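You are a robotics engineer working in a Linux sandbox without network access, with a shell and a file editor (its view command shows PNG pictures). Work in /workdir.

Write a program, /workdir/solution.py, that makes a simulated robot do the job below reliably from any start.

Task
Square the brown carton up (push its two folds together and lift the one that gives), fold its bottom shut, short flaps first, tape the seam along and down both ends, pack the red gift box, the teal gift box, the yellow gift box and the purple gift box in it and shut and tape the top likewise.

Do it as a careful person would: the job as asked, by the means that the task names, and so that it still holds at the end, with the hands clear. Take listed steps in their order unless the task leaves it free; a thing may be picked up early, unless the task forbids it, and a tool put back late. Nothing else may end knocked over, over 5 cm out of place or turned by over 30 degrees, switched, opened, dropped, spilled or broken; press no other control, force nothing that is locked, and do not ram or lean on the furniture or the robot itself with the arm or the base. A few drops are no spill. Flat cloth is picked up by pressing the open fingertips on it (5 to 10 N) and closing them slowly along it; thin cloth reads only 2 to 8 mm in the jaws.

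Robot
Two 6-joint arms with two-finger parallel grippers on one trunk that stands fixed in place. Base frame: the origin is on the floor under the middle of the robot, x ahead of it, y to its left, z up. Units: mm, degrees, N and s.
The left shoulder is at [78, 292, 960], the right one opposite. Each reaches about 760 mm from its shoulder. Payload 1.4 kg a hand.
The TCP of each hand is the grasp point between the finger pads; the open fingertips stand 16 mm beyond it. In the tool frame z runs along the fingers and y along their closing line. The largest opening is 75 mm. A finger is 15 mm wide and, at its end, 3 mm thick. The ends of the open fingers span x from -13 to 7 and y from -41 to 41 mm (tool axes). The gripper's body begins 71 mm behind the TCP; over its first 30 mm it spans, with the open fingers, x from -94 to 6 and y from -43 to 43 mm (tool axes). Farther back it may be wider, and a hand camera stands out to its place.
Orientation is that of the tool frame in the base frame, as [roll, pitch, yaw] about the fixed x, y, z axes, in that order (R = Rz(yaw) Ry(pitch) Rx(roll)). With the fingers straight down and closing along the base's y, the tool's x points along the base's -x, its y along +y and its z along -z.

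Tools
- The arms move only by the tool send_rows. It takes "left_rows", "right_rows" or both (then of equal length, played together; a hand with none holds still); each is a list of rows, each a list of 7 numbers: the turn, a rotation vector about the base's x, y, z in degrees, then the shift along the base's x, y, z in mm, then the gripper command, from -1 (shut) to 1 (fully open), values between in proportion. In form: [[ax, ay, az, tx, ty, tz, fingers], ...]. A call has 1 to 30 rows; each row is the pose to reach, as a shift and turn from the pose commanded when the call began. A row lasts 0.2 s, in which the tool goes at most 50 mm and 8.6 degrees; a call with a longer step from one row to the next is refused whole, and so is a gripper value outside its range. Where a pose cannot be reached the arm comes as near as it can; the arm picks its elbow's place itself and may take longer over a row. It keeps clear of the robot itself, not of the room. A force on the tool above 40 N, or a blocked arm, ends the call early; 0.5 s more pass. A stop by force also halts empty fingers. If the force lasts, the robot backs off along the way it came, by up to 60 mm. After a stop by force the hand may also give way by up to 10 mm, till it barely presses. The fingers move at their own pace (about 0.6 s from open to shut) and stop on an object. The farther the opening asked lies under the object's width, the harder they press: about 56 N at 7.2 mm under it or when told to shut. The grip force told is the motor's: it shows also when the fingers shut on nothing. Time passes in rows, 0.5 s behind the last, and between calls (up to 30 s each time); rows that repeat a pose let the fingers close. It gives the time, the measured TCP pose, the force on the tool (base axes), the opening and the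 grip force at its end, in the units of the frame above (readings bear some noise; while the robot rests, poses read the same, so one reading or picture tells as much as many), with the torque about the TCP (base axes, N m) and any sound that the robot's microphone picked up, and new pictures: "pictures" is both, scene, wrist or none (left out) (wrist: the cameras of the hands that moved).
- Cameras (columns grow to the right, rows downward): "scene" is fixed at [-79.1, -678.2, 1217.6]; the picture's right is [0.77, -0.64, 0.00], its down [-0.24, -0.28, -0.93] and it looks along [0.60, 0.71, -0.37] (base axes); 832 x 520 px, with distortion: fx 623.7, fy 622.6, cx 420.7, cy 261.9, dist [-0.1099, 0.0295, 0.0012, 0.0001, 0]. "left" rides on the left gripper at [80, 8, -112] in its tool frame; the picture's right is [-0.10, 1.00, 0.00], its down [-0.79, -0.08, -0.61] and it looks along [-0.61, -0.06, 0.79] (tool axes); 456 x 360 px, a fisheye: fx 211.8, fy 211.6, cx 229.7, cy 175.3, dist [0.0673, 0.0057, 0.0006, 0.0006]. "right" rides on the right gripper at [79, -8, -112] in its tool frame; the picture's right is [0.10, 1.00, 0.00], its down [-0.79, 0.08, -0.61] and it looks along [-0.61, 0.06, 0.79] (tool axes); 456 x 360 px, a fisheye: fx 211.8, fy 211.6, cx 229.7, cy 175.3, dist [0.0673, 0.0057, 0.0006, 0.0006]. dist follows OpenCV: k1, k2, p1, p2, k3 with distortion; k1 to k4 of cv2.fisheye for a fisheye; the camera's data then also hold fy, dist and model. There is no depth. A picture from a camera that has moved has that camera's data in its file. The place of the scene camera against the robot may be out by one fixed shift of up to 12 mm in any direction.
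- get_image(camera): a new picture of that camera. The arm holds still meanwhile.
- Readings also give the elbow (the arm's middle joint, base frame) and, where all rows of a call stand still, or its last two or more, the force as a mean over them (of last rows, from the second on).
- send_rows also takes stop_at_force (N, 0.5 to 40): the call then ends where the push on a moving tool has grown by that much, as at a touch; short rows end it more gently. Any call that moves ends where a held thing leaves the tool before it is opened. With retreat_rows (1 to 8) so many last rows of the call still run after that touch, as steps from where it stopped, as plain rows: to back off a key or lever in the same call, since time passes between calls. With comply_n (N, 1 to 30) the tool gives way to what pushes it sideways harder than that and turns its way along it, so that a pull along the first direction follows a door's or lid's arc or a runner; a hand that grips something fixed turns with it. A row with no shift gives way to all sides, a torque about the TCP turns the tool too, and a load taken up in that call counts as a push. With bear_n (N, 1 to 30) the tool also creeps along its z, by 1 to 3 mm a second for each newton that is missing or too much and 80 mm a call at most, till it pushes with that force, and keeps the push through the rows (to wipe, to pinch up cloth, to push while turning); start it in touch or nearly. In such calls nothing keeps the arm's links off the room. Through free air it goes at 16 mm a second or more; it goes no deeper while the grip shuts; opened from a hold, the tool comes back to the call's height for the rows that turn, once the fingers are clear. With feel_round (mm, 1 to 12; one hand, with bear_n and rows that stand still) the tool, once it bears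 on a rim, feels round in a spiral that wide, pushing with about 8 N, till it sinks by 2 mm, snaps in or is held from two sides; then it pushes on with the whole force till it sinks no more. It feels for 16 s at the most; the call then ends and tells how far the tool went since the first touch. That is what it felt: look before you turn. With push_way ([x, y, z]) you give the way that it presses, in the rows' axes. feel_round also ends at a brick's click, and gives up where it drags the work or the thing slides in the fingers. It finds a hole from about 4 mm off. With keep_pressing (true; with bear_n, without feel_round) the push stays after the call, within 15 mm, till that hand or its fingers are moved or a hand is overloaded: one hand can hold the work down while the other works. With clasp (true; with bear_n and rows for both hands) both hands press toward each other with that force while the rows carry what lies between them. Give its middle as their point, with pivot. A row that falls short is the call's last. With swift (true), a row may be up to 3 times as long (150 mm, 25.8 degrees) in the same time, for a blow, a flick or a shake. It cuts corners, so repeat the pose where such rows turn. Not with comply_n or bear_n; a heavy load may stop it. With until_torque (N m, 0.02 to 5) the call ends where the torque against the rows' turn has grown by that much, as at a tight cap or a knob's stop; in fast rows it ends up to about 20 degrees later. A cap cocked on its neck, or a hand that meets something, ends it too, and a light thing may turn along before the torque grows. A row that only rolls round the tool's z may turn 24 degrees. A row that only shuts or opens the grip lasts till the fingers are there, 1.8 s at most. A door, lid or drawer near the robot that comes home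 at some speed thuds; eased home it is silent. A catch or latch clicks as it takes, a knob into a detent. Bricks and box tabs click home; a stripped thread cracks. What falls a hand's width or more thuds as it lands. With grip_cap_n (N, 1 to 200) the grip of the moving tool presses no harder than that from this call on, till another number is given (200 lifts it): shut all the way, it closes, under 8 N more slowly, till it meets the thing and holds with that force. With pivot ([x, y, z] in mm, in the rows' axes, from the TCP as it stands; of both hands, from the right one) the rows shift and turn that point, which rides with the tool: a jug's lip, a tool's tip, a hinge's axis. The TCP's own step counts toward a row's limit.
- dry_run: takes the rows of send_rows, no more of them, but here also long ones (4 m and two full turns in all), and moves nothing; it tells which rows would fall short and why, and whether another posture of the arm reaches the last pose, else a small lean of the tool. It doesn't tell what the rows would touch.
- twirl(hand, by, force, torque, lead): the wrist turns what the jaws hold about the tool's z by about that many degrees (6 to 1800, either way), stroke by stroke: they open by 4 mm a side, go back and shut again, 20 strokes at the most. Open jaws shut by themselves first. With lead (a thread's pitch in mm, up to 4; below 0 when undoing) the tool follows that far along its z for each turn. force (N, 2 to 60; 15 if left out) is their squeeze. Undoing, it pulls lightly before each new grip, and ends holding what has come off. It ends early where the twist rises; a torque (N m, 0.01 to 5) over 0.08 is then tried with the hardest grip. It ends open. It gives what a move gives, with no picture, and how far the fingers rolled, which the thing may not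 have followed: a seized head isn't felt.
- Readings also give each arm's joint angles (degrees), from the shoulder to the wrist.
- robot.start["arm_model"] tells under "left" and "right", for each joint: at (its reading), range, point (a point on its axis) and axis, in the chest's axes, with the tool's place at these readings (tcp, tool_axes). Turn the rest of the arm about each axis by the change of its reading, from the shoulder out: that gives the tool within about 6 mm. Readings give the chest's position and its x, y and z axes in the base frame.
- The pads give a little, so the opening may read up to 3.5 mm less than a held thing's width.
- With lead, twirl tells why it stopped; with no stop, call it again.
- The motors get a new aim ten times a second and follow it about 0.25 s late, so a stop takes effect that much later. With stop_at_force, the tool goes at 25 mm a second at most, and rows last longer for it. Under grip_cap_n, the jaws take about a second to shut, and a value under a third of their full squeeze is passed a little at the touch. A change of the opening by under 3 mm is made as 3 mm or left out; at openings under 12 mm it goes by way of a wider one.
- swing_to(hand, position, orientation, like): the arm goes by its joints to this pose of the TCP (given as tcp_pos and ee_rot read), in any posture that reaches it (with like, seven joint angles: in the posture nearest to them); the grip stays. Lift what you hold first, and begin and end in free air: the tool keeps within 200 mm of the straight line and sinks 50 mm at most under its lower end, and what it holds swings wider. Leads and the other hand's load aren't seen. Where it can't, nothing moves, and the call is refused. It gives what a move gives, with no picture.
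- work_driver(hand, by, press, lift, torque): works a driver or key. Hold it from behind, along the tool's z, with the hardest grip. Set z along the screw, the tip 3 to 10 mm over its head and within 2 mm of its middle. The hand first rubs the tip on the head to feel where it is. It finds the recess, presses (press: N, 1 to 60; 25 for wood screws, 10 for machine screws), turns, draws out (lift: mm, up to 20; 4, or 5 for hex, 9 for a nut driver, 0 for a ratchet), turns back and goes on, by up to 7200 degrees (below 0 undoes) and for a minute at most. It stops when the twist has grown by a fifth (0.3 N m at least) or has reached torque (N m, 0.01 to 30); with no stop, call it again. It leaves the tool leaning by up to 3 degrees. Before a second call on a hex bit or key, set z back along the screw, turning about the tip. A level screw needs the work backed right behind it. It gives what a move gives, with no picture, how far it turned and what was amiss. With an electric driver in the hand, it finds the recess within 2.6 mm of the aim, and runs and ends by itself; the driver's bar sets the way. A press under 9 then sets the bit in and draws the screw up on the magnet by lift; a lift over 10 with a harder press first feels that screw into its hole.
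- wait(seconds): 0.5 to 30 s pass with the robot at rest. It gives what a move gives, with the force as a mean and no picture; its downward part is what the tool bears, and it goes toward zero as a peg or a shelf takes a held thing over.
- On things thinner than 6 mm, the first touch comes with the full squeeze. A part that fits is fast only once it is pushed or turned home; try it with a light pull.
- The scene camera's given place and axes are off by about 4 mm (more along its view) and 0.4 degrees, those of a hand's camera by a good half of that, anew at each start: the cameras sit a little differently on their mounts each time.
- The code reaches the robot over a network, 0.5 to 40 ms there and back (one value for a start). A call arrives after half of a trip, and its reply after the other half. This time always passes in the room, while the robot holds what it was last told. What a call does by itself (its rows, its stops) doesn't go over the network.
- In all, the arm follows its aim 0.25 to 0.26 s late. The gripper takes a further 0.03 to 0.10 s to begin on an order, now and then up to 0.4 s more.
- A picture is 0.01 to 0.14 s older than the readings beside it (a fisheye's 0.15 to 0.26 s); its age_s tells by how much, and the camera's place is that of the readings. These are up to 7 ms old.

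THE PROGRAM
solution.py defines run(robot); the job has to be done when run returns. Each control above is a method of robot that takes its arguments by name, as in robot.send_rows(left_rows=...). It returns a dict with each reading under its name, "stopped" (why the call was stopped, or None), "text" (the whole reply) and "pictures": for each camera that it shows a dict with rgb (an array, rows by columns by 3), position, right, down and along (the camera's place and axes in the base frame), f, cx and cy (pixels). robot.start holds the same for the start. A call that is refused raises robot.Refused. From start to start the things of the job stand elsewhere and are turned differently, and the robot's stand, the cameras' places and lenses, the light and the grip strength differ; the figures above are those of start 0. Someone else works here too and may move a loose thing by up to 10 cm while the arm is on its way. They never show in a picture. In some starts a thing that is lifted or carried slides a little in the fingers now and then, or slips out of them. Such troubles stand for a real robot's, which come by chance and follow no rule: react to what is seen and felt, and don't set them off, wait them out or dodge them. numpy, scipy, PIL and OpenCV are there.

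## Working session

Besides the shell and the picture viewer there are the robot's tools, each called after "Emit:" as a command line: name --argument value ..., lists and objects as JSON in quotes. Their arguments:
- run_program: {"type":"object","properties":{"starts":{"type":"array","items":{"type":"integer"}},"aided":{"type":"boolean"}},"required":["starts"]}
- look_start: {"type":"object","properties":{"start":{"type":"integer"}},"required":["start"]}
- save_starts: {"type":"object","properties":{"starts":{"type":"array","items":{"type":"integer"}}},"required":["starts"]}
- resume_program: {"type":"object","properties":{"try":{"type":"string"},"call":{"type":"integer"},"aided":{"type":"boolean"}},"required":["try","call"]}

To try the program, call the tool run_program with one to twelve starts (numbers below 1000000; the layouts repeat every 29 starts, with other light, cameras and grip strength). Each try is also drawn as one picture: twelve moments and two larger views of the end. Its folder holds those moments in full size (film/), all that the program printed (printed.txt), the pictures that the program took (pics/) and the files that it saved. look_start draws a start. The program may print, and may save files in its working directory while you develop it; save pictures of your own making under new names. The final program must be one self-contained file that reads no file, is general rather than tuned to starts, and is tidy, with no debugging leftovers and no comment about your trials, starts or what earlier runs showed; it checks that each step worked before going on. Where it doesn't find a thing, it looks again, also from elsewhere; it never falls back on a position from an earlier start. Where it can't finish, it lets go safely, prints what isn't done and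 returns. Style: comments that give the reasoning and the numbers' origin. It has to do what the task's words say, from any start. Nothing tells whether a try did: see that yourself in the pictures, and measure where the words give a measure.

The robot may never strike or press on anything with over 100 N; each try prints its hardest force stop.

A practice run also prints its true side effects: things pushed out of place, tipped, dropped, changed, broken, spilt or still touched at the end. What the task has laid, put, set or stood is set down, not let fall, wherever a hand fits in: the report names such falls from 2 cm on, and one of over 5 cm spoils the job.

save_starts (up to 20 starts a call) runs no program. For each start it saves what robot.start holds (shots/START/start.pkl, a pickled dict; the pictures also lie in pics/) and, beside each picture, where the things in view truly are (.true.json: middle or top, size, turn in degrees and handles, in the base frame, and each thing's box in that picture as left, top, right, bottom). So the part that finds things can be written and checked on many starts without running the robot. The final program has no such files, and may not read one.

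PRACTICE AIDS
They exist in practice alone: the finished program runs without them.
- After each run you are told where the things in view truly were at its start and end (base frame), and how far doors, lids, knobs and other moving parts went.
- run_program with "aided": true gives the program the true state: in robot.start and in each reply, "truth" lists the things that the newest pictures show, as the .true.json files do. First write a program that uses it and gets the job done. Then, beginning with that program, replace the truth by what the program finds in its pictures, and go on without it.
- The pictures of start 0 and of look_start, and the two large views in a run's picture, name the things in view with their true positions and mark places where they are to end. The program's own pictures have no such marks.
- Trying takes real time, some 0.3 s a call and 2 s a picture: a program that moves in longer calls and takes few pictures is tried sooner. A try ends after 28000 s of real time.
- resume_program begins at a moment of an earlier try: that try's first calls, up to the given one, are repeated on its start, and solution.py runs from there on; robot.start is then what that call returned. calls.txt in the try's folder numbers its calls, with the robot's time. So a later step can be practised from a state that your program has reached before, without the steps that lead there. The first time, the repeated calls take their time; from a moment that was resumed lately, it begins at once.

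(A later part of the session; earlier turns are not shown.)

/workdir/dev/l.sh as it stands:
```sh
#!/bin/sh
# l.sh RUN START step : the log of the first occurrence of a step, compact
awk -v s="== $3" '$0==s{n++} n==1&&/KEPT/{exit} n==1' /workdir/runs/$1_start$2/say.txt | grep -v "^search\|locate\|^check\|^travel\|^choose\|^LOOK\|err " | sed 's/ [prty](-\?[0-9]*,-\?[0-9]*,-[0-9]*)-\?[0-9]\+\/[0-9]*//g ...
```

```bash
cd /workdir; sed -n 500,999p src/f_steps.py
```

```text
            hinge, outward, normal = box.flap(SHORT, SIDE[h], 70)
            return (74 + heading((arms.at(h) - hinge) @ np.array([outward, -normal]).T)) / folds[h]

        # The aim is never far ahead of the flaps: else the tips would slide down to the hinges.
        self.approach(**ways(0, 36))
        self.maybe = [box.but(flaps=(left, right, 0, 0)) for left in (0, 50) for right in (0, 50)]
        arms.go(ways(0, 24), learn=0.8)
        aim, done, effort = 0, 0, dict.fromkeys(SIDE, CREASE / PUSH_AT)
        while done < 0.975:
            last, aim = aim, min(max(done + 0.18, aim), 1)
            arms.go(together([ways(f, effort=effort) for f in np.linspace(last, aim, 3)]), pace=11, learn=0.6,
                    free={h: place(h, variant[h], aim, 0)[2] for h in SIDE}, slack=22)
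            effort = {h: effort[h] + np.clip(0.1 * folds[h] * (aim - reached(h)), -1, 1.5) for h in SIDE}
            done = min(map(reached, SIDE))
            note('short', aim, [reached(h) * folds[h] for h in SIDE], list(effort.values()))  # DEV
            self.eyes.peek()  # DEV
            if max(effort.values()) > 13:
                raise Trouble("a short flap is stuck")
        arms.wait(9)  # a crease keeps more of its bend when it is held
        arms.relax()
        arms.go(together([ways(share, out) for share, out in ((0.8, 4), (0.6, 10), (0.45, 36))]))
        self.box = box.but(flaps=(*[SPRUNG * folds[h] + 2 for h in SIDE], 0, 0))

    def pinching_end(self, sign):
        """Chooses the left hand's pinch on a long flap's end; returns a function for its ways, and how far it can fold."""
        box, first = self.box, self.box.flaps[SIDES.index((LONG, sign))]
        plate = Block(PLATE.centre, PLATE.axes, 2 * PLATE.half - 30)  # dry_run lets the wrist come nearer to it than to the other arm
        beside = [b for b in self.around() if b is not PLATE] + [plate, box.panel(LONG, -sign, box.flaps[SIDES.index((LONG, -sign))])]
        others = beside + box.blocks((1, LONG, sign))
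        place = lambda fold, out: flap_frame(box, sign, END_AT[0] - out, fold, END_AT[1] + 0.45 * out)  # aslant: the camera hangs low over the plate

        def ranking(most):
            moments = (first, 55, 40), (first, 0, 40), (25, 0, 4), (SPRUNG * most, 0, 26), (SPRUNG * most, 45, 26), (most - 12, 0, 4), (most, 0, 4)
            stops = [Stop(*place(fold, out), beside if fold > 55 else others, others, opening) for fold, out, opening in moments]
            return self.arms["left"].rank(stops, lambda G: (G[..., 2, 2] + 0.3) ** 2 * 20 + (FOLDED[0] - most) / 2, END_PINCHES, ZERO, want=12)

        best = merged({most: ranking(most) for most in FOLDED})
        note('end', sign, best.cost[0], best.room[0], best.variant[0], np.degrees(np.arcsin(-best.R[0][2, 2])))  # DEV
        if best.room[0] < -3:
            raise Trouble("the left hand finds no room at the flap's end")

        def way(fold=first, out=0, opening=None, press=0):
            p, F = place(fold, out)
            return Way(p, F @ best.R[0], opening, -press * Z, ZERO)

        return way, best.variant[0]

    def roll_in(self, sign, way, most, midway=None):
        """Pinch a long flap's left end and roll it in; midway() is called when it keeps the short flaps down.

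        A push on the flap would slide the light carton: so the hand bends the crease by turning,
        and presses only down, which keeps the carton from tipping."""
        arms, box, k = self.arms, self.box, SIDES.index((LONG, sign))
        folded = lambda fold: box.but(flaps=(90, 90, *box.flaps[2:k], fold, *box.flaps[k + 1:]))
        arms.settle({"left": way(out=40)})
        arms.go({"left": way()}, pace=10, learn=0.6)
        self.maybe += [box, folded(25)]
        arms.grip({"left": way()}, ON_FLAP[0], 200)
        for folds in (box.flaps[k], 20, LOCKING), np.linspace(LOCKING, most, 5):
            arms.go({"left": [way(max(fold, box.flaps[k]), press=5) for fold in folds]}, pace=8)
            self.eyes.peek()  # DEV
            if norm(arms.at("left") - arms.way["left"].at) > 20:
                raise Trouble("a long flap is stuck")
            midway = midway and midway()
        arms.wait(9)
        arms.go({"left": [way(fold) for fold in np.linspace(most, SPRUNG * most, 4)]}, pace=10)
        arms.go({"left": way(SPRUNG * most, opening=26)}, dwell=3)
        arms.go({"left": way(SPRUNG * most, out=45)})
        self.box = folded(SPRUNG * most)

    def fold_long(self, sign):
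        way, most = self.pinching_end(sign)
        self.travel(right=ASIDE["right"])
        self.approach(left=way(out=55, opening=40))
        self.roll_in(sign, way, most)

    def fold_bottom_short(self):
        """Bent in by 145 degrees, the short flaps spring back to level."""
        self.fold_short({"left": 145, "right": 145})

    def fold_top(self):
        """The gifts stop the left flap just past level, so the right hand holds it down until the far flap is over it."""
        if self.box.flaps[0] < 45 or self.box.flaps[1] < 75:
            self.fold_short({"left": 97, "right": 145})
        arms, box, (pinch, most) = self.arms, self.box, self.pinching_end(1)
        passing = np.concatenate([arms.body("left", arms.solve("left", pinch(fold))[0], opening) for fold, opening in ((0, 40), (LOCKING, 4))])
        others, swept = self.around() + box.blocks((1, SHORT, -1)), [box.panel(LONG, 1, LOCKING * f) for f in (0.4, 0.7, 1)]

        def place(n, fold, out):
            hinge, outward, normal = box.flap(SHORT, -1, fold)
            return hinge + PUSH_AT * outward + out * normal + n * box.N, normal

        def ranking(n):
            stops = [Stop(place(n, fold, out)[0], blocks=others + swept * (fold > 90), near=[box.panel(SHORT, -1, fold)]) for fold, out in ((55, 30), (55, 4), (99, 4), (99, 45))]
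            return arms["right"].rank(stops, lambda G: angle(G[..., 2], -Z) ** 2 / 200, other=passing, want=18)

        best = merged({n: ranking(n) for n in (-24, -12, 0)})
        note('hold', best.cost[0], best.room[0], best.variant[0], (box.axes.T @ best.R[0]).T[[0, 2]].round(2).tolist())  # DEV

        def hold(fold, out=2, effort=0):
            p, normal = place(best.variant[0], fold, out)
            return Way(p, best.R[0], 0, -effort * normal)

        def let_off():
            arms.relax("right")
            arms.go({"right": [hold(90), hold(90, 90)]})
            arms.travel({"right": ASIDE["right"]}, self.around() + [box.hull(FLAP)])

        self.maybe += [box]
        self.approach(right=hold(box.flaps[0], 30), left=pinch(out=55, opening=40))
        arms.go({"right": hold(box.flaps[0], 18)}, learn=0.8)
        arms.go({"right": [hold(between(box.flaps[0], 94, f), effort=5 * f) for f in (0, 0.3, 0.6, 1)]}, pace=8, learn=0.6, free={"right": Z})
        self.eyes.peek()  # DEV
        if box.local(arms.at("right"))[2] > 12:
            raise Trouble("a short flap is stuck")
        self.roll_in(1, pinch, most, let_off)

    # -------- taping

    def grip_gun(self, grip):
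        """Returns the gun's place."""
        arms, way = self.arms, on_gun(self.eyes.places["gun"], grip)
        self.travel(right=way._replace(at=way.at + 75 * Z, opening=52), left=ASIDE["left"])
        way = on_gun(self.eyes.close_look("right", "gun", self.box), grip)
        arms.settle({"right": way._replace(at=way.at + 45 * Z)})
        place = self.eyes.close_look("right", "gun", self.box)
        way, self.home = on_gun(place, grip), self.home or place
        arms.settle({"right": way}, pace=12)
        arms.grip({"right": way}, *ON_HANDLE)
        return place

    def leave_gun(self, place, grip):
        arms, way = self.arms, on_gun(place, grip)
        arms.held["right"], self.eyes.places["gun"] = NOTHING, place
        self.carried.pop("right", None)
        arms.go({"right": way._replace(at=way.at - 3 * Z)}, pace=4)
        arms.go({"right": way._replace(opening=52)}, dwell=3)
        arms.relax()
        arms.go({"right": way._replace(at=way.at + 70 * Z)})

    def slide_gun(self, goal):
        """Slide and turn the lying gun on its board."""
        arms = self.arms
        path = lambda start: [Place(between(start.foot, goal.foot, f), between(start.yaw, goal.yaw, f)) for f in np.linspace(0, 1, 7)]
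        grip = max([gun_grip(lean, -1, -226) for lean in range(0, 33, 8)],
                   key=lambda grip: min(12, *(self.gun_margin(p, grip) for p in path(self.eyes.places["gun"]))))
        arms.go({"right": [on_gun(p, grip)._replace(force=2.5 * Z) for p in path(self.grip_gun(grip))]}, pace=9)
        self.leave_gun(goal, grip)

    def return_gun(self):
        if self.home and "gun" in self.eyes.places:
            self.slide_gun(self.home)

    def gun_margin(self, place, grip=WORKING_GRIP):
        """How far from its limits the arm is, on the gun and over it."""
        way = on_gun(place, grip)
        return min(self.arms.solve("right", way._replace(at=way.at + z * Z))[1] for z in (0, 75))

    def gun_station(self):
        """Where the gun must lie for the working grip, which the last joint can't turn to as the gun is found."""
        gun = self.home or self.eyes.places["gun"]
        options = [(back, Place(gun.foot - back * yawed(gun.yaw)[:, 0], yaw)) for back in range(0, 141, 20) for yaw in range(10, 81, 3)]
        return min(options, key=lambda o: shortfall(self.gun_margin(o[1]), 9) + o[0] / 20 + o[1].yaw / 10)[1]

    def take_gun(self):
        arms, (p, R) = self.arms, WORKING_GRIP
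        if self.gun_margin(self.eyes.places["gun"]) < 3:
            self.slide_gun(self.gun_station())
            self.look()
        place = self.grip_gun(WORKING_GRIP)
        arms.held["right"] = Held(arms.width("right"), np.c_[(GUN_BALLS[:, :3] - p) @ R, GUN_BALLS[:, 3]], (GUN_CENTRE - p) @ R, GUN_WEIGHT)
        self.carried["right"] = "gun", self.eyes.places.pop("gun"), WORKING_GRIP
        way = on_gun(place, WORKING_GRIP)
        arms.go({"right": [way._replace(at=way.at + z * Z) for z in (15, 75)]}, pace=10)

    def put_gun(self):
        arms, (_, place, grip) = self.arms, self.carried["right"]
        way = on_gun(place, grip)
        self.travel(pace=26, right=way._replace(at=way.at + 75 * Z))
        arms.go({"right": way._replace(at=way.at + 25 * Z)}, learn=0.8)
        arms.go({"right": way._replace(at=way.at + 8 * Z)}, pace=8, learn=0.8)
        arms.go({"right": way}, pace=4)
        self.leave_gun(place, grip)

    def gun(self, u, a, tilt, force=ZERO):
        """The gun with its roller on the seam's line, its handle leaning by `tilt` to the left."""
        U, (grip_at, grip) = self.box.U, WORKING_GRIP
        axes = np.array([U * sind(tilt) - Z * cosd(tilt), Z * sind(tilt) + U * cosd(tilt), -self.box.N]).T
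        return Way(self.box.point(u, 0, a), axes @ grip, None, force, -grip_at @ grip)

    def far_lean(self):
        """The gun's tilt on the left wall: under 45 degrees the blade cuts, and too far over the hand meets the robot's plate."""
        room = lambda tilt: clearance(self.arms.body("right", self.arms.solve("right", self.gun(-ON_WALL - 5, -52, tilt))[0]), ROOM)
        return max([tilt for tilt in range(52, 63, 2) if room(tilt) > 0] + [52])

    def line_up(self):
        """The gun may have turned in the fingers, and beside the seam it lays no tape."""
        arms, (grip_at, grip) = self.arms, WORKING_GRIP
        p, R = arms.pose("right")
        axes = R @ grip.T
        offset = self.eyes.band_offset(p - axes @ grip_at, axes, self.box)
        if abs(offset) > 12:
            raise Trouble("the gun has slid in the fingers")
        arms.nudge["right"] = arms.nudge["right"] + 0.8 * offset * axes[:, 2]

    def follow(self, sign):
        """The roller on an end wall shows how far the carton has slid."""
        slid = self.box.local(self.arms.at("right"))[0] - sign * ON_WALL
        note('slid', slid)  # DEV
        self.box = self.box.but(centre=self.box.centre + self.box.U * slid)

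    def tape_on(self):
        """Roll the gun up the right wall and along the seam; returns the sounds from the seam."""
        arms, U, gun = self.arms, self.box.U, self.gun

        # The left hand's two fingertips hold the two long flaps down, and the carton against the
        # roller. The steeper the hand, the harder it can press and the better its pads grip.
        def hold(a, opening, force=ZERO, pitch=None):
            return Way(self.box.point(-50, 0, a), frame(U * cosd(pitch or steepest) - Z * sind(pitch or steepest), -U), opening, force)

        steepest = max([p for p in range(40, 86, 3) if all(arms.solve("left", hold(a, 0, pitch=p))[1] > 9 for a in (0, 75))] + [40])
        note('holder', steepest)  # DEV
        self.travel(pace=26, right=gun(ON_WALL + 40, -20, -3))
        self.approach(left=hold(75, 75))
        self.line_up()
        self.maybe = [self.box, self.box.but(flaps=(90,) * 4)]
        arms.settle({"left": hold(58, 75), "right": gun(ON_WALL + 18, -40, -3)})
        arms.go({"left": [hold(38, 70, -4 * Z), hold(24, 58, -9 * Z), hold(10, 50, -11 * Z)]}, pace=8, learn=0.5, free={"left": Z}, slack=26)
        pressing, both = hold(6, 50, -17 * Z), {"left": Z, "right": U}
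        arms.go({"left": pressing, "right": gun(ON_WALL, -40, -3, -U)}, pace=6, learn=0.6, free=both, slack=26)
        self.eyes.peek()  # DEV
        self.tied = True
        arms.listen()
        arms.go({"left": pressing._replace(force=pressing.force + 2.5 * U), "right": gun(ON_WALL, -40, -3, -6.5 * U)}, pace=6, learn=0.6, free=both, slack=26)
        arms.go({"right": gun(ON_WALL, -18, -3, 1.5 * Z - 6.5 * U)}, pace=6, learn=0.4, free={"right": U})
        self.eyes.peek()  # DEV
        self.follow(1)
        if "rip" not in arms.listen():
            self.tied = False
            raise Trouble("the tape doesn't stick")
        arms.go({"right": [gun(ON_WALL, -2, -3, 1.5 * Z - 6 * U), gun(ON_WALL - 4, ON_TOP + 2, 0, Z - 1.5 * U), gun(ON_WALL - 26, ON_TOP + 3, 0, -U)]}, pace=6)
        arms.go({"right": [gun(ON_WALL - 28, ON_TOP, 0, -U - 7 * Z), gun(70, ON_TOP, 0, -U - 9 * Z)]}, pace=7, learn=0.6, free={"right": Z})
        arms.go({"right": gun(45, ON_TOP, 0, -U - 9 * Z)}, pace=7, learn=0.6, free={"right": Z})
        self.eyes.peek()  # DEV

        # The tape holds the flaps now. The left hand makes way, and presses beside the seam.
        lean = self.far_lean()
        along = [(5, ON_TOP, 12), (-35, ON_TOP, 26), (-65, ON_TOP, 40), (-90, ON_TOP, lean - 4)]
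        down = [(-ON_WALL - 10, 0, lean), (-ON_WALL, -48, lean), (-ON_WALL - 8, -48, 28), (-ON_WALL - 25, -45, 40), (-ON_WALL - 40, -30, 45)]
        passing = np.concatenate([arms.body("right", arms.solve("right", gun(*w))[0]) for w in along + down])
        best = merged({u: arms["left"].rank([Stop(self.box.point(u, 58, a), blocks=self.around(), near=[self.box.hull()]) for a in (6, 45)],
                               lambda G: (angle(G[..., 2], -Z) - 40) ** 2 / 300, other=passing, want=22, keep=1200) for u in (-78, -40, 0)})
        note('press', best.cost[0], best.room[0], best.variant[0], (self.box.axes.T @ best.R[0]).T[[0, 2]].round(2).tolist())  # DEV
        press = lambda a, force=ZERO: Way(self.box.point(best.variant[0], 58, a), best.R[0], 0, force)
        arms.relax("left")
        arms.go({"left": [pressing._replace(at=arms.at("left"), force=ZERO), hold(60, 50)]})
        self.travel(left=press(50))
        arms.go({"left": press(20)}, learn=0.8)
        arms.go({"left": [press(6, -2 * Z), press(6, -15 * Z)]}, pace=9)
        self.eyes.peek()  # DEV
        for w in along:
            arms.go({"right": gun(*w, -U - 7 * Z)}, pace=8, learn=0.6, free={"right": Z}, slack=22)
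        return arms.listen()

    def tape_off(self):
        """Roll down the left wall; returns the sounds of that."""
        arms, U, gun, pressing, lean = self.arms, self.box.U, self.gun, self.arms.way["left"], self.far_lean()
        arms.nudge["right"] = arms.nudge["right"] + Z * (arms.way["right"].at - arms.at("right"))[2]  # the roller is known to be on the top
        arms.go({"right": [gun(-105, ON_TOP, lean, -U - 5 * Z), gun(-ON_WALL, ON_TOP - 6, lean, -U - Z), gun(-ON_WALL - 10, -10, lean, -Z)]}, pace=6)
        self.eyes.peek()  # DEV
        arms.go({"right": gun(-ON_WALL, -12, lean, 2.5 * U - Z)}, pace=6, learn=0.6, free={"right": U})  # higher, it would roll back over the corner
        self.follow(-1)
        arms.listen()
        arms.go({"left": pressing._replace(force=pressing.force - 2.5 * U), "right": gun(-ON_WALL, -14, lean, 6 * U - Z)}, pace=6, learn=0.5, free={"left": Z, "right": U}, slack=26)
        self.eyes.peek()  # DEV
        for a in (-32, -50):
            arms.go({"right": gun(-ON_WALL, a, lean, 6 * U - Z)}, pace=6, learn=0.5, free={"right": U})
            self.eyes.peek()  # DEV
        return arms.listen()

    def cut(self):
        """At the foot of the left wall, the gun is raised till its blade cuts the tape."""
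        arms, gun, left = self.arms, self.gun, self.arms.way["left"]._replace(force=ZERO)
        for out, a, tilt, push in ((3, -50, 36, 4), (8, -50, 24, 3), (8, -62, 24, 3), (14, -66, 12, 2)):
            arms.go({"right": gun(-ON_WALL - out, a, tilt, push * self.box.U)}, pace=9)
            if "snap" in arms.listen():
                break
        else:
            raise Trouble("the tape isn't cut")
        self.tied = False
        arms.relax()
        arms.go({"left": [left, left._replace(at=left.at + 14 * Z)], "right": [gun(-ON_WALL - 25, -45, 40), gun(-ON_WALL - 40, -30, 45)]})
        self.box = self.box.but(flaps=(90,) * 4)
        self.travel(pace=26, left=ASIDE["left"], right=gun(ON_WALL, 80, 0))

    def tape(self):
        """Tape that is laid rips off the roll: the seam counts as taped if each stretch was heard, and it doesn't look bare."""
        self.take_gun()
        sounds = self.tape_on(), self.tape_off()
        self.cut()
        self.put_gun()
        self.look()
        note('sounds', [s.count('rip') for s in sounds])  # DEV
        if all("rip" in heard for heard in sounds) and min(self.box.flaps) > 75 and not self.eyes.seam_is_bare(self.box):
            self.strips += 1

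    # -------- turning over

    def clasp(self, state, stages):
        """The shut fingertips clasp the carton by its end walls and take it through the stages.

        state(t) gives the point between the fingertips, the hands' turn, and the carton."""
        arms, first, last = self.arms, stages[0], stages[-1]

        def ranking(h):
            s, stops = SIDE[h], []
            for t, out in ((first, 30), *((t, 3) for t in stages), (last, 30)):
                axle, T, carton = state(t)
                stops.append(Stop(axle + s * carton.U * (113.5 + out), T, self.around() + carton.blocks()))
            return arms[h].rank(stops, lambda G: (angle(G[..., 2], -s * self.box.U) - 45) ** 2 / 100, want=12)

        chosen, _ = choose_both(**{h: ranking(h) for h in SIDE})

        def ways(t, out=3, push=4.5, up=0):
            axle, T, carton = state(t)
            return {h: Way(axle + s * carton.U * (113.5 + out) + up * Z, T @ chosen[h], 0, -s * carton.U * push) for h, s in SIDE.items()}

        self.approach(**ways(first, 40, 0, 15))
        arms.settle(ways(first, 20, 0))
        arms.go(ways(first, push=1), pace=5, learn=0.5, free={h: self.box.U for h in SIDE})
        arms.go(ways(first), pace=4, dwell=2)
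        self.eyes.peek()  # DEV
        for a, b in zip(stages, stages[1:]):
            arms.go(together([ways(t) for t in np.linspace(a, b, 6)[1:]]), pace=9)
            self.eyes.peek()  # DEV
        arms.relax()
        arms.go(together([ways(last, push=0), ways(last, 30, 0)]), pace=8)

    def move_back(self):
        box = self.box

        def state(f):
            spin = yawed(f * (self.berth.yaw - box.yaw))
            carton = box.but(centre=between(box.centre, self.berth.centre, f), U=spin @ box.U)
            return carton.point(0, 0, -30), spin, carton

        self.moves += 1
        self.clasp(state, (0, 0.5, 1))
        self.box = state(1)[2]

    def tip_over(self):
        """Lay the carton on its far wall, so that its open end faces the robot.

        It is clasped nearer to the robot than its weight: then the weight turns it the same way as
        the hands do. Past `turned` it pivots on its far edge."""
        box, yaw, turned = self.box, -76.0, 55
        ahead = yawed(yaw)[:, 1]
        goal = Carton.lying(*(self.spot(227 + 30, 180, yaw, (455, -150)) + 37 * ahead[:2]), yaw, sealed=True)
        half, tall = 78.5, HALF_HEIGHT[LONG] + FLAP

        def state(t):
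            f = ease(t / turned)
            spin = yawed(f * (yaw - box.yaw))
            U = spin @ box.U
            edge = between(box.centre + half * box.N - tall * Z, goal.centre + tall * goal.A - half * Z, f)
            axes = turn(-U * t) @ spin @ box.axes
            centre = edge + axes @ [0, -half, tall] + Z * np.interp(t, (0, 15, turned - 8, turned + 12, 90), (0, 8, 12, 0, -3))
            return centre + axes @ [0, -40, 13], turn(-U * min(t, turned)) @ spin, box.but(centre=centre, U=U, A=axes[:, 2])

        self.maybe = [box, goal, Carton.standing(*goal.centre[:2], yaw, sealed=True)]
        self.clasp(state, (0, 28, turned, 90))
        self.box = goal

    # -------- packing

    def beside(self, name):
        """Everything but this gift."""
        return ROOM + self.eyes.blocks(name) + self.box.blocks()

    def pick(self, h, name, grip):
        arms, eyes = self.arms, self.eyes
        self.travel(**{h: on_gift(gift_pose(eyes.places[name], 70), grip, 75), OTHER[h]: ASIDE[OTHER[h]]})
        arms.settle({h: on_gift(gift_pose(eyes.close_look(h, name, self.box), 42), grip)})
        gift = eyes.close_look(h, name, self.box)
        arms.settle({h: on_gift(gift_pose(gift), grip)}, pace=12)
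        arms.grip({h: on_gift(gift_pose(gift), grip)}, *ON_GIFT)
        arms.held[h] = Held(arms.width(h), np.c_[(GIFT_BALLS[:, :3] - GIFT_GRIP * Z) @ grip, GIFT_BALLS[:, 3]])
        self.carried[h] = name, eyes.places.pop(name), grip
        arms.go({h: [on_gift(gift_pose(gift, up), grip) for up in (12, OVER_GIFTS)]})

    def release(self, h, way, opening):
        """Aimed a little low, the gift is sure to stand when the jaws open."""
        arms = self.arms
        arms.go({h: way._replace(at=way.at - 3 * Z)}, pace=5)
        arms.held[h] = NOTHING
        del self.carried[h]
        arms.go({h: arms.way[h]._replace(opening=opening)}, dwell=3)

    def set_down(self, h, goal, grip):
        arms, name = self.arms, self.carried[h][0]
        self.travel(pace=30, **{h: on_gift(gift_pose(goal, OVER_GIFTS), grip)})
        arms.go({h: on_gift(gift_pose(goal, 18), grip)}, learn=0.85)
        self.release(h, on_gift(gift_pose(goal), grip), 75)
        self.eyes.places[name] = goal
        arms.go({h: on_gift(gift_pose(goal, 60), grip)})

    def hand_over(self, name, hands, leans):
        """The best way for one of these hands to stand a gift where the right hand can take it at one of the leans.

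        Returns (cost, hand, the gift's place, its new place, grip)."""
        arms, eyes, gift, blocks = self.arms, self.eyes, self.eyes.places[name], self.beside(name)
        x, y = (v.ravel() for v in np.meshgrid(np.arange(eyes.edge + 36, 620, 14.0), np.arange(-380, 220, 14.0)))
        feet, board = np.c_[x, y, np.full_like(x, TABLE)], eyes.boards["gift"]
        on_board = np.abs((feet - board.centre) @ board.axes)[:, :2].max(1) < board.half[0] - 30
        feet[on_board, 2] = ON_BOARD
        room = clearance(dots(feet + 5 * Z)[:, None], [b for b in eyes.blocks(name) if b is not board] + [self.box.hull()])
        feet = feet[(room > 52) & (on_board | (clearance(dots(feet + 5 * Z)[:, None], [board]) > 44))]
        turns = lambda lean: yawed(np.arange(0, 360, 15)) @ DOWN @ about(1, -lean)

        def costs(h, lean):
            """For each foot and each turn of the hand."""
            (q, low), (_, high) = (arms[h].inverse(feet[:, None] + (GIFT_GRIP + up) * Z, turns(lean)) for up in (0, OVER_GIFTS))
            cost = shortfall(np.minimum(low, high), 14) / 4
            near = cost < 40
            cost[near] += shortfall(clearance(arms[h].body(q[near], 75)[:, TIPS:], blocks), 14) / 4
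            return cost + 1000 * ~near

        # The gift is square, so the second hand may take it a quarter turn or more from the first.
        then = np.tile(np.min([costs("right", lean) for lean in leans], 0).reshape(-1, 4, 6).min(1), 4) + norm(feet - gift.foot)[:, None] / 100
        options = [(np.inf,)]
        # A gift on its side is taken aslant by one of its ends, and comes upright as the hand leans the other way.
        for h, end in product(hands, (0, 180) if gift.tipped else (0,)):
            start = gift._replace(yaw=gift.yaw + end)
            grips = gift_grips(arms[h], [gift_pose(start, up) for up in (0, OVER_GIFTS)], blocks, leans=ASLANT if gift.tipped else LEANS[::2])
            for lean, k in zip(*np.unique(grips.variant, return_index=True)):
                if grips.cost[k] < 60:
                    total = grips.cost[k] + costs(h, lean) + then
                    i, j = np.unravel_index(total.argmin(), total.shape)
                    options.append((total[i, j], h, start, Place(feet[i], heading(turns(lean)[j] @ grips.R[k][0])), grips.R[k]))
        best = min(options, key=lambda o: o[0])
        note('transfer', *best[:2], *[g.foot for g in best[3:4]], *[angle(g[:, 2], -Z) for g in best[4:]])  # DEV
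        return best

    def pack(self, name):
        """Only the right hand reaches into the carton. A gift that it can't take as it must hold it there is first stood elsewhere."""
        arms, gift, slot = self.arms, self.eyes.places[name], SLOTS[len(self.filled)]
        path = slot_path(self.box, slot)
        packed = [Block(self.box.point(u, n, -54), self.box.axes, GIFT) for u, n, _ in self.filled.values()]
        into = gift_grips(arms["right"], path, self.beside(name) + packed, 66)
        pick = gift_grips(arms["right"], [gift_pose(gift, up) for up in (0, OVER_GIFTS)], self.beside(name))
        total = into.cost[:, None] - into.cost[0] + pick.cost + 1e6 * (gift.tipped + (into.variant[:, None] != pick.variant))
        i, j = np.unravel_index(total.argmin(), total.shape)
        note('pack', name, into.cost[0], into.variant[0], total[i, j], into.variant[i], into.room[i], pick.room[j])  # DEV
        if total[i, j] > 12:
            cost, *move = self.hand_over(name, SIDE, into.variant[:1])
            if min(cost, total[i, j]) > 35:  # then the left hand brings it just into the right hand's reach
                cost, *move = min((cost, *move), self.hand_over(name, ["left"], (24, 36, 48)), key=lambda o: o[0])
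            if min(cost, total[i, j]) > 90:
                raise Trouble(f"the {name} gift box can't be brought to the carton")
            if cost + 12 < total[i, j]:
                h, self.eyes.places[name], goal, grip = move
                self.pick(h, name, grip)
                return self.set_down(h, goal, grip)
        grip = into.R[i]
        self.pick("right", name, pick.R[j])
        ways = [on_gift(pose, grip) for pose in path]
        self.approach(pace=30, right=ways[0])
        arms.settle({"right": ways[0]})
        self.eyes.peek("right")  # DEV
        arms.go({"right": ways[1:3]}, learn=0.85)
        arms.go({"right": ways[3]}, pace=10, learn=0.6)
        self.eyes.peek("right")  # DEV
        arms.go({"right": ways[4]._replace(at=ways[4].at + 6 * Z)}, pace=10, learn=0.6)
        self.release("right", ways[4], 66)
        self.filled[name] = slot
        arms.go({"right": [ways[3], ways[1]]})
        self.eyes.peek("right")  # DEV
        if not self.eyes.sees_inside("right", name, self.box):
            del self.filled[name]
            self.eyes.places[name] = Place(np.array([*self.box.centre[:2], TABLE]), 0)
            self.eyes.missing.add(name)


def run(robot):
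    job, tries = Job(robot), Counter()
    try:
        job.box = job.eyes.survey()
        while steps := job.to_do():
            what, how = steps[0]
            tries[what] += 1
            if tries[what] > TRIES:
                raise Trouble(f"{TRIES} tries to {what} have failed")
            print(what)
            job.attempt(how)
        print("Done.")
    except (Trouble, robot.Refused) as trouble:
        print("Giving up:", trouble)
        if job.box:
            job.give_up()
        print("Not done:", "; ".join(what for what, _ in job.to_do()) if job.box else "the whole job")
```

```bash
cd /workdir; ls runs | tail -14; dev/l.sh 097 178 tape 200 | head -90
```

```text
092_start169
096_start157
097_start176
097_start178
097_start179
097_start181
097_start182
097_start183
097_start184
097_start187
097_start188
097_start190
097_start193
097_start194

== tape
201 399s l(-535,84,72) e(-1,-1,1) F(0,0,0) o74 r(346,-193,-63) e(1,1,5) F(0,1,-1) o52 
close gun [-2.6 0.4 0.4 0. 0. ] 73 37 51
203 400s r(344,-194,-93) e(-1,3,5) F(1,1,-1) o52 
204 401s r(345,-196,-97) e(0,0,1) F(1,1,-2) o52 
close gun [1.8 0.5 0.2 0. 0. ] 71 39 55
206 403s r(346,-197,-144) e(1,-2,-1) F(1,1,-1) o52 
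207 404s 
208 405s 
209 407s r(346,-196,-144) e(0,-1,-1) F(0,0,0) o22 
grip [21.8]
210 412s r(342,-310,-141) e(3,3,1) F(0,1,2) o22 
211 413s r(341,-310,-143) e(2,4,3) F(0,1,-1) o22 
212 415s r(340,-310,-143) e(1,3,-1) F(0,0,0) o52 
213 416s r(339,-312,-78) e(0,2,-5) F(0,0,1) o52 
214 420s l(-445,31,75) e(-1,2,-1) F(0,0,1) o74 r(-172,-171,77) e(1,5,0) F(0,0,-1) o75 
218 428s l(-534,86,72) e(0,1,1) F(0,0,-1) o74 r(342,-273,-64) e(2,3,4) F(0,0,-1) o52 
close gun [ 5. 0.8 -0.5 0. 0. ] 97 57 59
220 429s r(343,-272,-94) e(2,-1,4) F(1,1,-1) o52 
221 430s r(342,-271,-98) e(1,0,0) F(1,1,-1) o52 
close gun [0.6 0.5 0.2 0. 0. ] 93 51 55
223 432s r(341,-270,-141) e(-1,0,1) F(0,1,-1) o52 
224 434s r(341,-270,-143) e(0,0,0) F(0,1,-1) o22 
grip [21.9]
225 438s r(341,-269,-78) e(-1,1,-10) F(0,-1,1) o22 
holder 49
226 444s r(196,-76,-47) e(30,-76,-27) F(0,0,0) o22 
227 446s r(166,-2,-22) e(0,-2,-2) F(0,0,0) o22 
228 451s l(-50,-2,81) e(0,-2,6) F(1,0,-1) o74 
sight [-2. -1.9 0.3] 79 84
band [ 0.1 -1. ] 52 16
230 452s l(-50,-3,54) e(0,-3,-4) F(-1,0,1) o74 r(145,-1,-41) e(1,-1,-1) F(0,0,0) o22 
231 453s l(-50,0,55) e(0,0,-3) F(-1,0,1) o74 
232 454s l(-49,0,61) e(1,0,3) F(0,0,1) o74 r(144,2,-38) e(0,2,2) F(0,0,0) o22 
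233 459s l(-52,2,13) e(-2,2,3) F(1,0,-11) o49 L82/14 
234 460s l(-50,2,16) e(0,2,10) F(2,0,-12) o49 L89/15 r(126,-1,-41) e(0,-1,-1) F(-1,0,0) o22 | BBF=90 FBF=90
236 463s l(-51,2,15) e(-1,2,9) F(4,0,-13) o49 L88/14 r(126,0,-39) e(0,0,1) F(-6,0,0) o22 L55/13 rip
237 465s r(126,2,-18) e(0,2,0) F(-6,-1,2) o22 L59/13 rip | BBF=90 FBF=90
slid -0.3
239 469s r(86,-2,20) e(-14,-2,-2) F(0,0,0) o22 rip
240 473s r(71,-1,18) e(1,-1,0) F(-1,0,-9) o22 rip
241 474s r(47,1,18) e(2,1,0) F(-1,0,-9) o22 rip | BBF=90 FBF=90
press 30.5 6.7 -78.0 [[-0.63 -0.09 -0.77] [0.73 -0.43 -0.54]]
243 481s l(-49,4,63) e(1,4,3) F(1,0,-1) o50 
244 485s l(-78,62,57) e(0,4,7) F(1,-1,-1) 
245 486s l(-79,59,25) e(-1,1,5) F(1,-1,-1) 
246 490s l(-74,61,14) e(4,3,8) F(1,-1,-13) L91/16 | (497,-143,866)y-52 BBF=90 FBF=90
248 493s r(-2,-1,17) e(-7,-1,-1) F(-1,0,-7) o22 rip
249 496s r(-38,1,18) e(-3,1,-1) F(-1,0,-7) o22 rip, rip
250 498s r(-67,-1,18) e(-2,-1,-1) F(0,0,-7) o22 rip, rip
251 501s r(-90,-1,17) e(0,-1,-1) F(0,0,-6) o22 rip
252 503s r(-127,2,2) e(9,2,12) F(-4,-4,4) o22 rip
CUT right hand out of reach, approached as far as the arm can row 9 (row 9: the arm would meet the other arm; short by 5.0 mm and 1.0 degrees)
253 504s l(-87,66,19) e(2,0,5) F(0,0,-1) r(-277,5,121) e(0,0,0) F(0,0,-4) o22 
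254 505s r(-277,3,101) e(0,-2,-20) F(0,0,-1) o22 
TROUBLE a move was cut short: right hand out of reach, approached as far as the arm can | (497,-143,866)y-52 BBF=90 FBF=90
258 506s l(-87,66,19) e(0,0,0) F(0,0,0) r(-278,4,103) e(-1,0,2) F(0,0,0) o22 
259 507s l(-97,73,28) e(1,-1,-5) F(-1,0,1) 
260 508s r(-279,-13,106) e(1,3,2) F(-1,-2,0) o22 
261 510s r(-188,-14,9) e(-52,-14,59) F(23,31,-7) o22 L21/20 
CUT right hand out of reach, approached as far as the arm can row 5 (row 5: the arm would meet the other arm; short by 10.0 mm and 3.0 degrees)
262 510s l(-98,74,28) e(0,0,0) F(0,0,0) r(-289,-8,152) e(-1,-3,-21) F(0,0,-1) o22 
TROUBLE a move was cut short: right hand out of reach, approached as far as the arm can
263 511s l(-98,74,28) e(0,0,0) F(0,0,0) r(-290,-8,152) e(-1,0,1) F(0,0,0) o22 
264 512s l(-111,82,41) e(1,-1,2) F(0,0,0) 
265 514s r(-282,-13,154) e(-3,2,2) F(0,0,0) o22 
266 516s l(-114,83,133) e(-2,0,6) F(1,0,-1) r(-278,-14,240) e(1,1,1) F(0,-2,0) o22 snap
267 523s r(3,-35,371) e(-338,235,438) F(0,0,-1) o22 
268 530s r(331,-221,-3) e(-10,49,65) F(0,0,-1) o22 
269 531s r(342,-266,-61) e(0,4,6) F(0,0,-1) o22 
270 532s r(344,-268,-111) e(2,2,7) F(0,0,-1) o22 
271 534s r(340,-270,-136) e(-2,0,-1) F(0,0,-1) o22 
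272 535s r(343,-269,-140) e(1,1,2) F(0,0,-2) o22 
273 537s r(343,-271,-143) e(1,-1,3) F(0,0,-2) o22 
274 538s r(342,-270,-145) e(1,0,-2) F(0,0,-1) o52 
275 540s r(342,-270,-79) e(1,0,-6) F(0,0,1) o52 
276 547s l(-441,32,80) e(3,2,3) F(0,0,-3) o75 r(-171,-176,80) e(1,0,4) F(0,0,-3) o75 
280 549s 
```

```bash
cd /workdir; awk '/== tape/{c++} c>=2' runs/097_start178/say.txt | cut -c1-200 | head -90; grep -h "^press" runs/097_*/say.txt | cut -c1-90
```

```text
== tape
travel {'left': (264, 26), 'right': (688, 30)}
281 556s l(-531,90,75) e(2,1,4) F(0,0,-4) o75 r(340,-274,-62) e(2,1,6) F(0,1,-1) o52  
close gun [-0.2  0.9 -0.1  0.   0. ] 92 55 60
283 557s r(338,-275,-93) e(1,1,4) F(0,1,-1) o52  
284 558s r(338,-274,-97) e(0,1,1) F(0,0,-1) o52  
close gun [ 0.1 -0.3 -0.   0.   0. ] 91 51 56
286 560s r(338,-274,-143) e(0,1,0) F(0,0,-1) o52  
287 562s r(339,-274,-143) e(1,1,0) F(0,0,-1) o22  
grip [21.9]
288 566s r(342,-267,-57) e(4,8,10) F(0,-2,-3) o0 stopped in row 13 (right hand): the held thing left the tool; the commanded pose is now the measured one 
CUT stopped in row 13 (right hand): the held thing left the tool; the commanded pose is now the measured one None
289 567s l(-531,90,91) e(0,0,0) F(0,0,0) o75 r(342,-268,-57) e(0,0,0) F(0,-1,-5) o0  
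290 567s  
TROUBLE a move was cut short: stopped in row 13 (right hand): the held thing left the tool; the commanded pose is now the measured one
      (497,-143,866)y-52 FBF=90 RBF=91 RW=88 t90
294 568s l(-530,90,91) e(0,0,0) F(0,0,0) o75 r(343,-267,-55) e(0,0,0) F(0,0,0) o0  
295 569s l(-531,90,93) e(0,0,-2) F(0,0,2) o75  
296 570s r(341,-271,-43) e(-1,1,-7) F(0,-1,2) o0  
297 572s  
travel {'left': (265, 31), 'right': (695, 49)}
298 577s l(-446,30,75) e(-2,-2,-1) F(0,0,1) o75 r(-174,-175,77) e(1,0,1) F(0,0,-1) o75  
search brown [ 496.  -140.7  -52.2] 19.7
  locate brown [ 494.9 -142.   -52.5   88.3   89.6   89.9   88.1   89.2] 84 206
LOOK 84 [ 494.9 -142.   -52.5   88.3   89.6   89.9   88.1   89.2] up
   err [-2.1  1.   1.1] -0.6 corner 88.0 LBF=92 FBF=90 BBF=90 RBF=91
travel {'left': (78, 47), 'right': (76, 54)}
302 579s l(-445,32,76) e(-1,0,0) F(0,0,1) o75  
travel {'left': (567, 5), 'right': (475, 54)}
306 584s l(-372,-12,84) e(0,0,0) F(1,1,0) o75 r(25,-327,76) e(2,2,0) F(0,0,0) o75  
travel {'left': (456, 15), 'right': (78, 54)}
308 587s l(-163,208,61) e(-1,-3,2) F(1,1,-1) o75  
travel {'left': (320, 34), 'right': (75, 54)}
310 589s l(-229,185,75) e(1,-2,1) F(0,0,0) o75  
travel {'left': (914, 34), 'right': (75, 54)}
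312 595s l(-206,96,50) e(2,-1,-3) F(0,1,1) o75  
travel {'left': (786, 11), 'right': (75, 54)}
314 598s l(-227,233,67) e(1,-1,1) F(-1,-1,1) o75  
travel {'left': (692, 22), 'right': (74, 54)}
316 603s l(-344,68,131) e(1,1,-1) F(-1,0,1) o75 r(23,-327,76) e(0,1,0) F(0,0,0) o75  
travel {'left': (429, 26), 'right': (152, 54)}
318 606s l(-532,90,69) e(0,0,-2) F(0,0,2) o75 r(17,-303,92) e(2,-1,1) F(0,0,-1) o75  
travel {'left': (74, 26), 'right': (428, 54)}
320 609s r(116,-342,80) e(-1,1,0) F(0,0,0) o75  
travel {'left': (74, 26), 'right': (474, 54)}
322 611s r(220,-230,17) e(-4,1,0) F(0,-1,0) o75  
travel {'left': (74, 25), 'right': (774, 44)}
324 617s r(-207,-20,96) e(1,1,3) F(0,0,-1) o75  
travel {'left': (74, 26), 'right': (885, 20)}
326 624s r(-191,-152,39) e(-1,0,0) F(0,0,0) o75  
327 625s  
travel {'left': (74, 26), 'right': (800, 27)}
329 630s r(200,-139,46) e(-1,2,2) F(0,-1,0) o75  
travel {'left': (268, 30), 'right': (633, 26)}
331 637s l(-445,34,77) e(-1,1,1) F(0,0,-1) o75 r(-173,-174,75) e(2,1,-1) F(0,0,0) o75  
check red [-0.  -0.2 -0.1  0.   0. ] 92 184
check teal [-0.7  0.   5.9  0.   0. ] 69 134
check yellow [-0.7 -0.5 -0.8  0.   0. ] 84 193
check purple [-0.1 -0.8 -0.3  0.   0. ] 71 178
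check gun [-2.9  0.8  2.8  0.   0. ] 59 178
search red [ 531.3 -521.5   48.6] 29.8
  locate red [ 534.4 -520.8   47.   748.     0. ] 96 231
FOUND gun [ 534.3 -520.8   47.   748.     0. ] 97 294
333 640s  
=== KEPT tape at call 333
== tape
travel {'left': (262, 26), 'right': (2910, -5)}
TROUBLE no free way for the hands
      (497,-143,866)y-52 BBF=90 FBF=90 LBF=92 RBF=91 RW=88 t90
337 642s l(-446,33,93) e(0,0,0) F(0,0,0) o75 r(-173,-173,91) e(0,0,0) F(0,0,0) o75  
338 643s l(-446,33,96) e(0,0,-1) F(0,0,1) o75  
339 644s r(-173,-174,94) e(0,-1,-2) F(0,0,1) o75  
340 645s  
travel {'left': (77, 47), 'right': (76, 54)}
341 646s l(-445,32,77) e(-1,0,1) F(0,0,-1) o75 r(-173,-175,77) e(1,0,0) F(0,0,0) o75  
search brown [ 494.9 -142.   -52.5] 21.2
  locate brown [ 494.9 -141.3  -52.4   88.5   89.4   89.9   88.    89.1] 87 214
LOOK 87 [ 494.9 -141.3  -52.4   88.5   89.4   89.9   88.    89.1] up
   err [-2.1  1.7  1.1] -0.5 corner 88.0 LBF=92 FBF=90 BBF=90 RBF=91
check red [ 1.4 -1.2 -1.2  0.   0. ] 67 8
check teal [-1.1 -1.4 -2.7  0.   0. ] 75 24
check yellow [ 3.1  4.1 -0.3  0.   0. ] 41 7
check purple [ 2.1 -0.2 -1.1  0.   0. ] 63 49
check gun [-0.6 -0.5 -0.1  0.   0. ] 85 137
345 648s  
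=== KEPT tape at call 345
== tape
travel {'left': (264, 26), 'right': (2911, -5)}
TROUBLE no free way for the hands
      (497,-143,866)y-52 BBF=90 FBF=90 LBF=92 RBF=91 RW=88 t90
press 5.1 16.0 -78.0 [[-0.75 -0.23 -0.62] [0.65 -0.46 -0.61]]
press 7.8 14.4 -78.0 [[-0.73 -0.46 -0.51] [0.68 -0.4 -0.61]]
press 30.5 6.7 -78.0 [[-0.63 -0.09 -0.77] [0.73 -0.43 -0.54]]
press 4.9 16.1 -78.0 [[-0.76 -0.4 -0.51] [0.65 -0.45 -0.61]]
press 3.8 16.9 -78.0 [[-0.73 -0.46 -0.51] [0.68 -0.4 -0.61]]
press 4.7 16.2 -78.0 [[-0.76 -0.4 -0.51] [0.65 -0.46 -0.61]]
press 0.8 20.0 -78.0 [[-0.67 -0.07 -0.74] [0.67 -0.48 -0.56]]
press 2.9 17.6 -78.0 [[-0.76 -0.4 -0.51] [0.65 -0.45 -0.61]]
press 5.3 15.8 -78.0 [[-0.73 -0.46 -0.51] [0.68 -0.4 -0.61]]
press 7.6 14.4 -78.0 [[-0.75 -0.42 -0.51] [0.66 -0.44 -0.61]]
press 18.5 10.0 -78.0 [[-0.74 -0.06 -0.67] [0.61 -0.46 -0.64]]
press 11.3 12.7 -78.0 [[-0.7 -0.05 -0.71] [0.65 -0.45 -0.61]]
press 10.4 13.3 -78.0 [[-0.67 -0.09 -0.74] [0.68 -0.46 -0.56]]
press 5.3 16.0 -78.0 [[-0.67 -0.02 -0.74] [0.64 -0.52 -0.56]]
press 3.4 18.1 -78.0 [[-0.67 -0.46 -0.58] [0.74 -0.46 -0.49]]
press 4.2 16.6 -78.0 [[-0.76 -0.4 -0.51] [0.65 -0.45 -0.61]]
press 3.1 17.8 -78.0 [[-0.72 -0.25 -0.65] [0.67 -0.48 -0.56]]
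press 5.7 15.6 -78.0 [[-0.75 -0.22 -0.62] [0.65 -0.46 -0.61]]
press 9.1 13.7 -78.0 [[-0.73 -0.45 -0.51] [0.68 -0.41 -0.61]]
press 4.4 16.4 -78.0 [[-0.76 -0.41 -0.51] [0.65 -0.45 -0.61]]
press 18.1 10.1 -78.0 [[-0.74 -0.05 -0.67] [0.61 -0.47 -0.64]]
press 0.5 22.0 -78.0 [[-0.75 -0.22 -0.62] [0.64 -0.46 -0.61]]
press 4.1 16.9 -78.0 [[-0.67 -0.07 -0.74] [0.67 -0.48 -0.56]]
```

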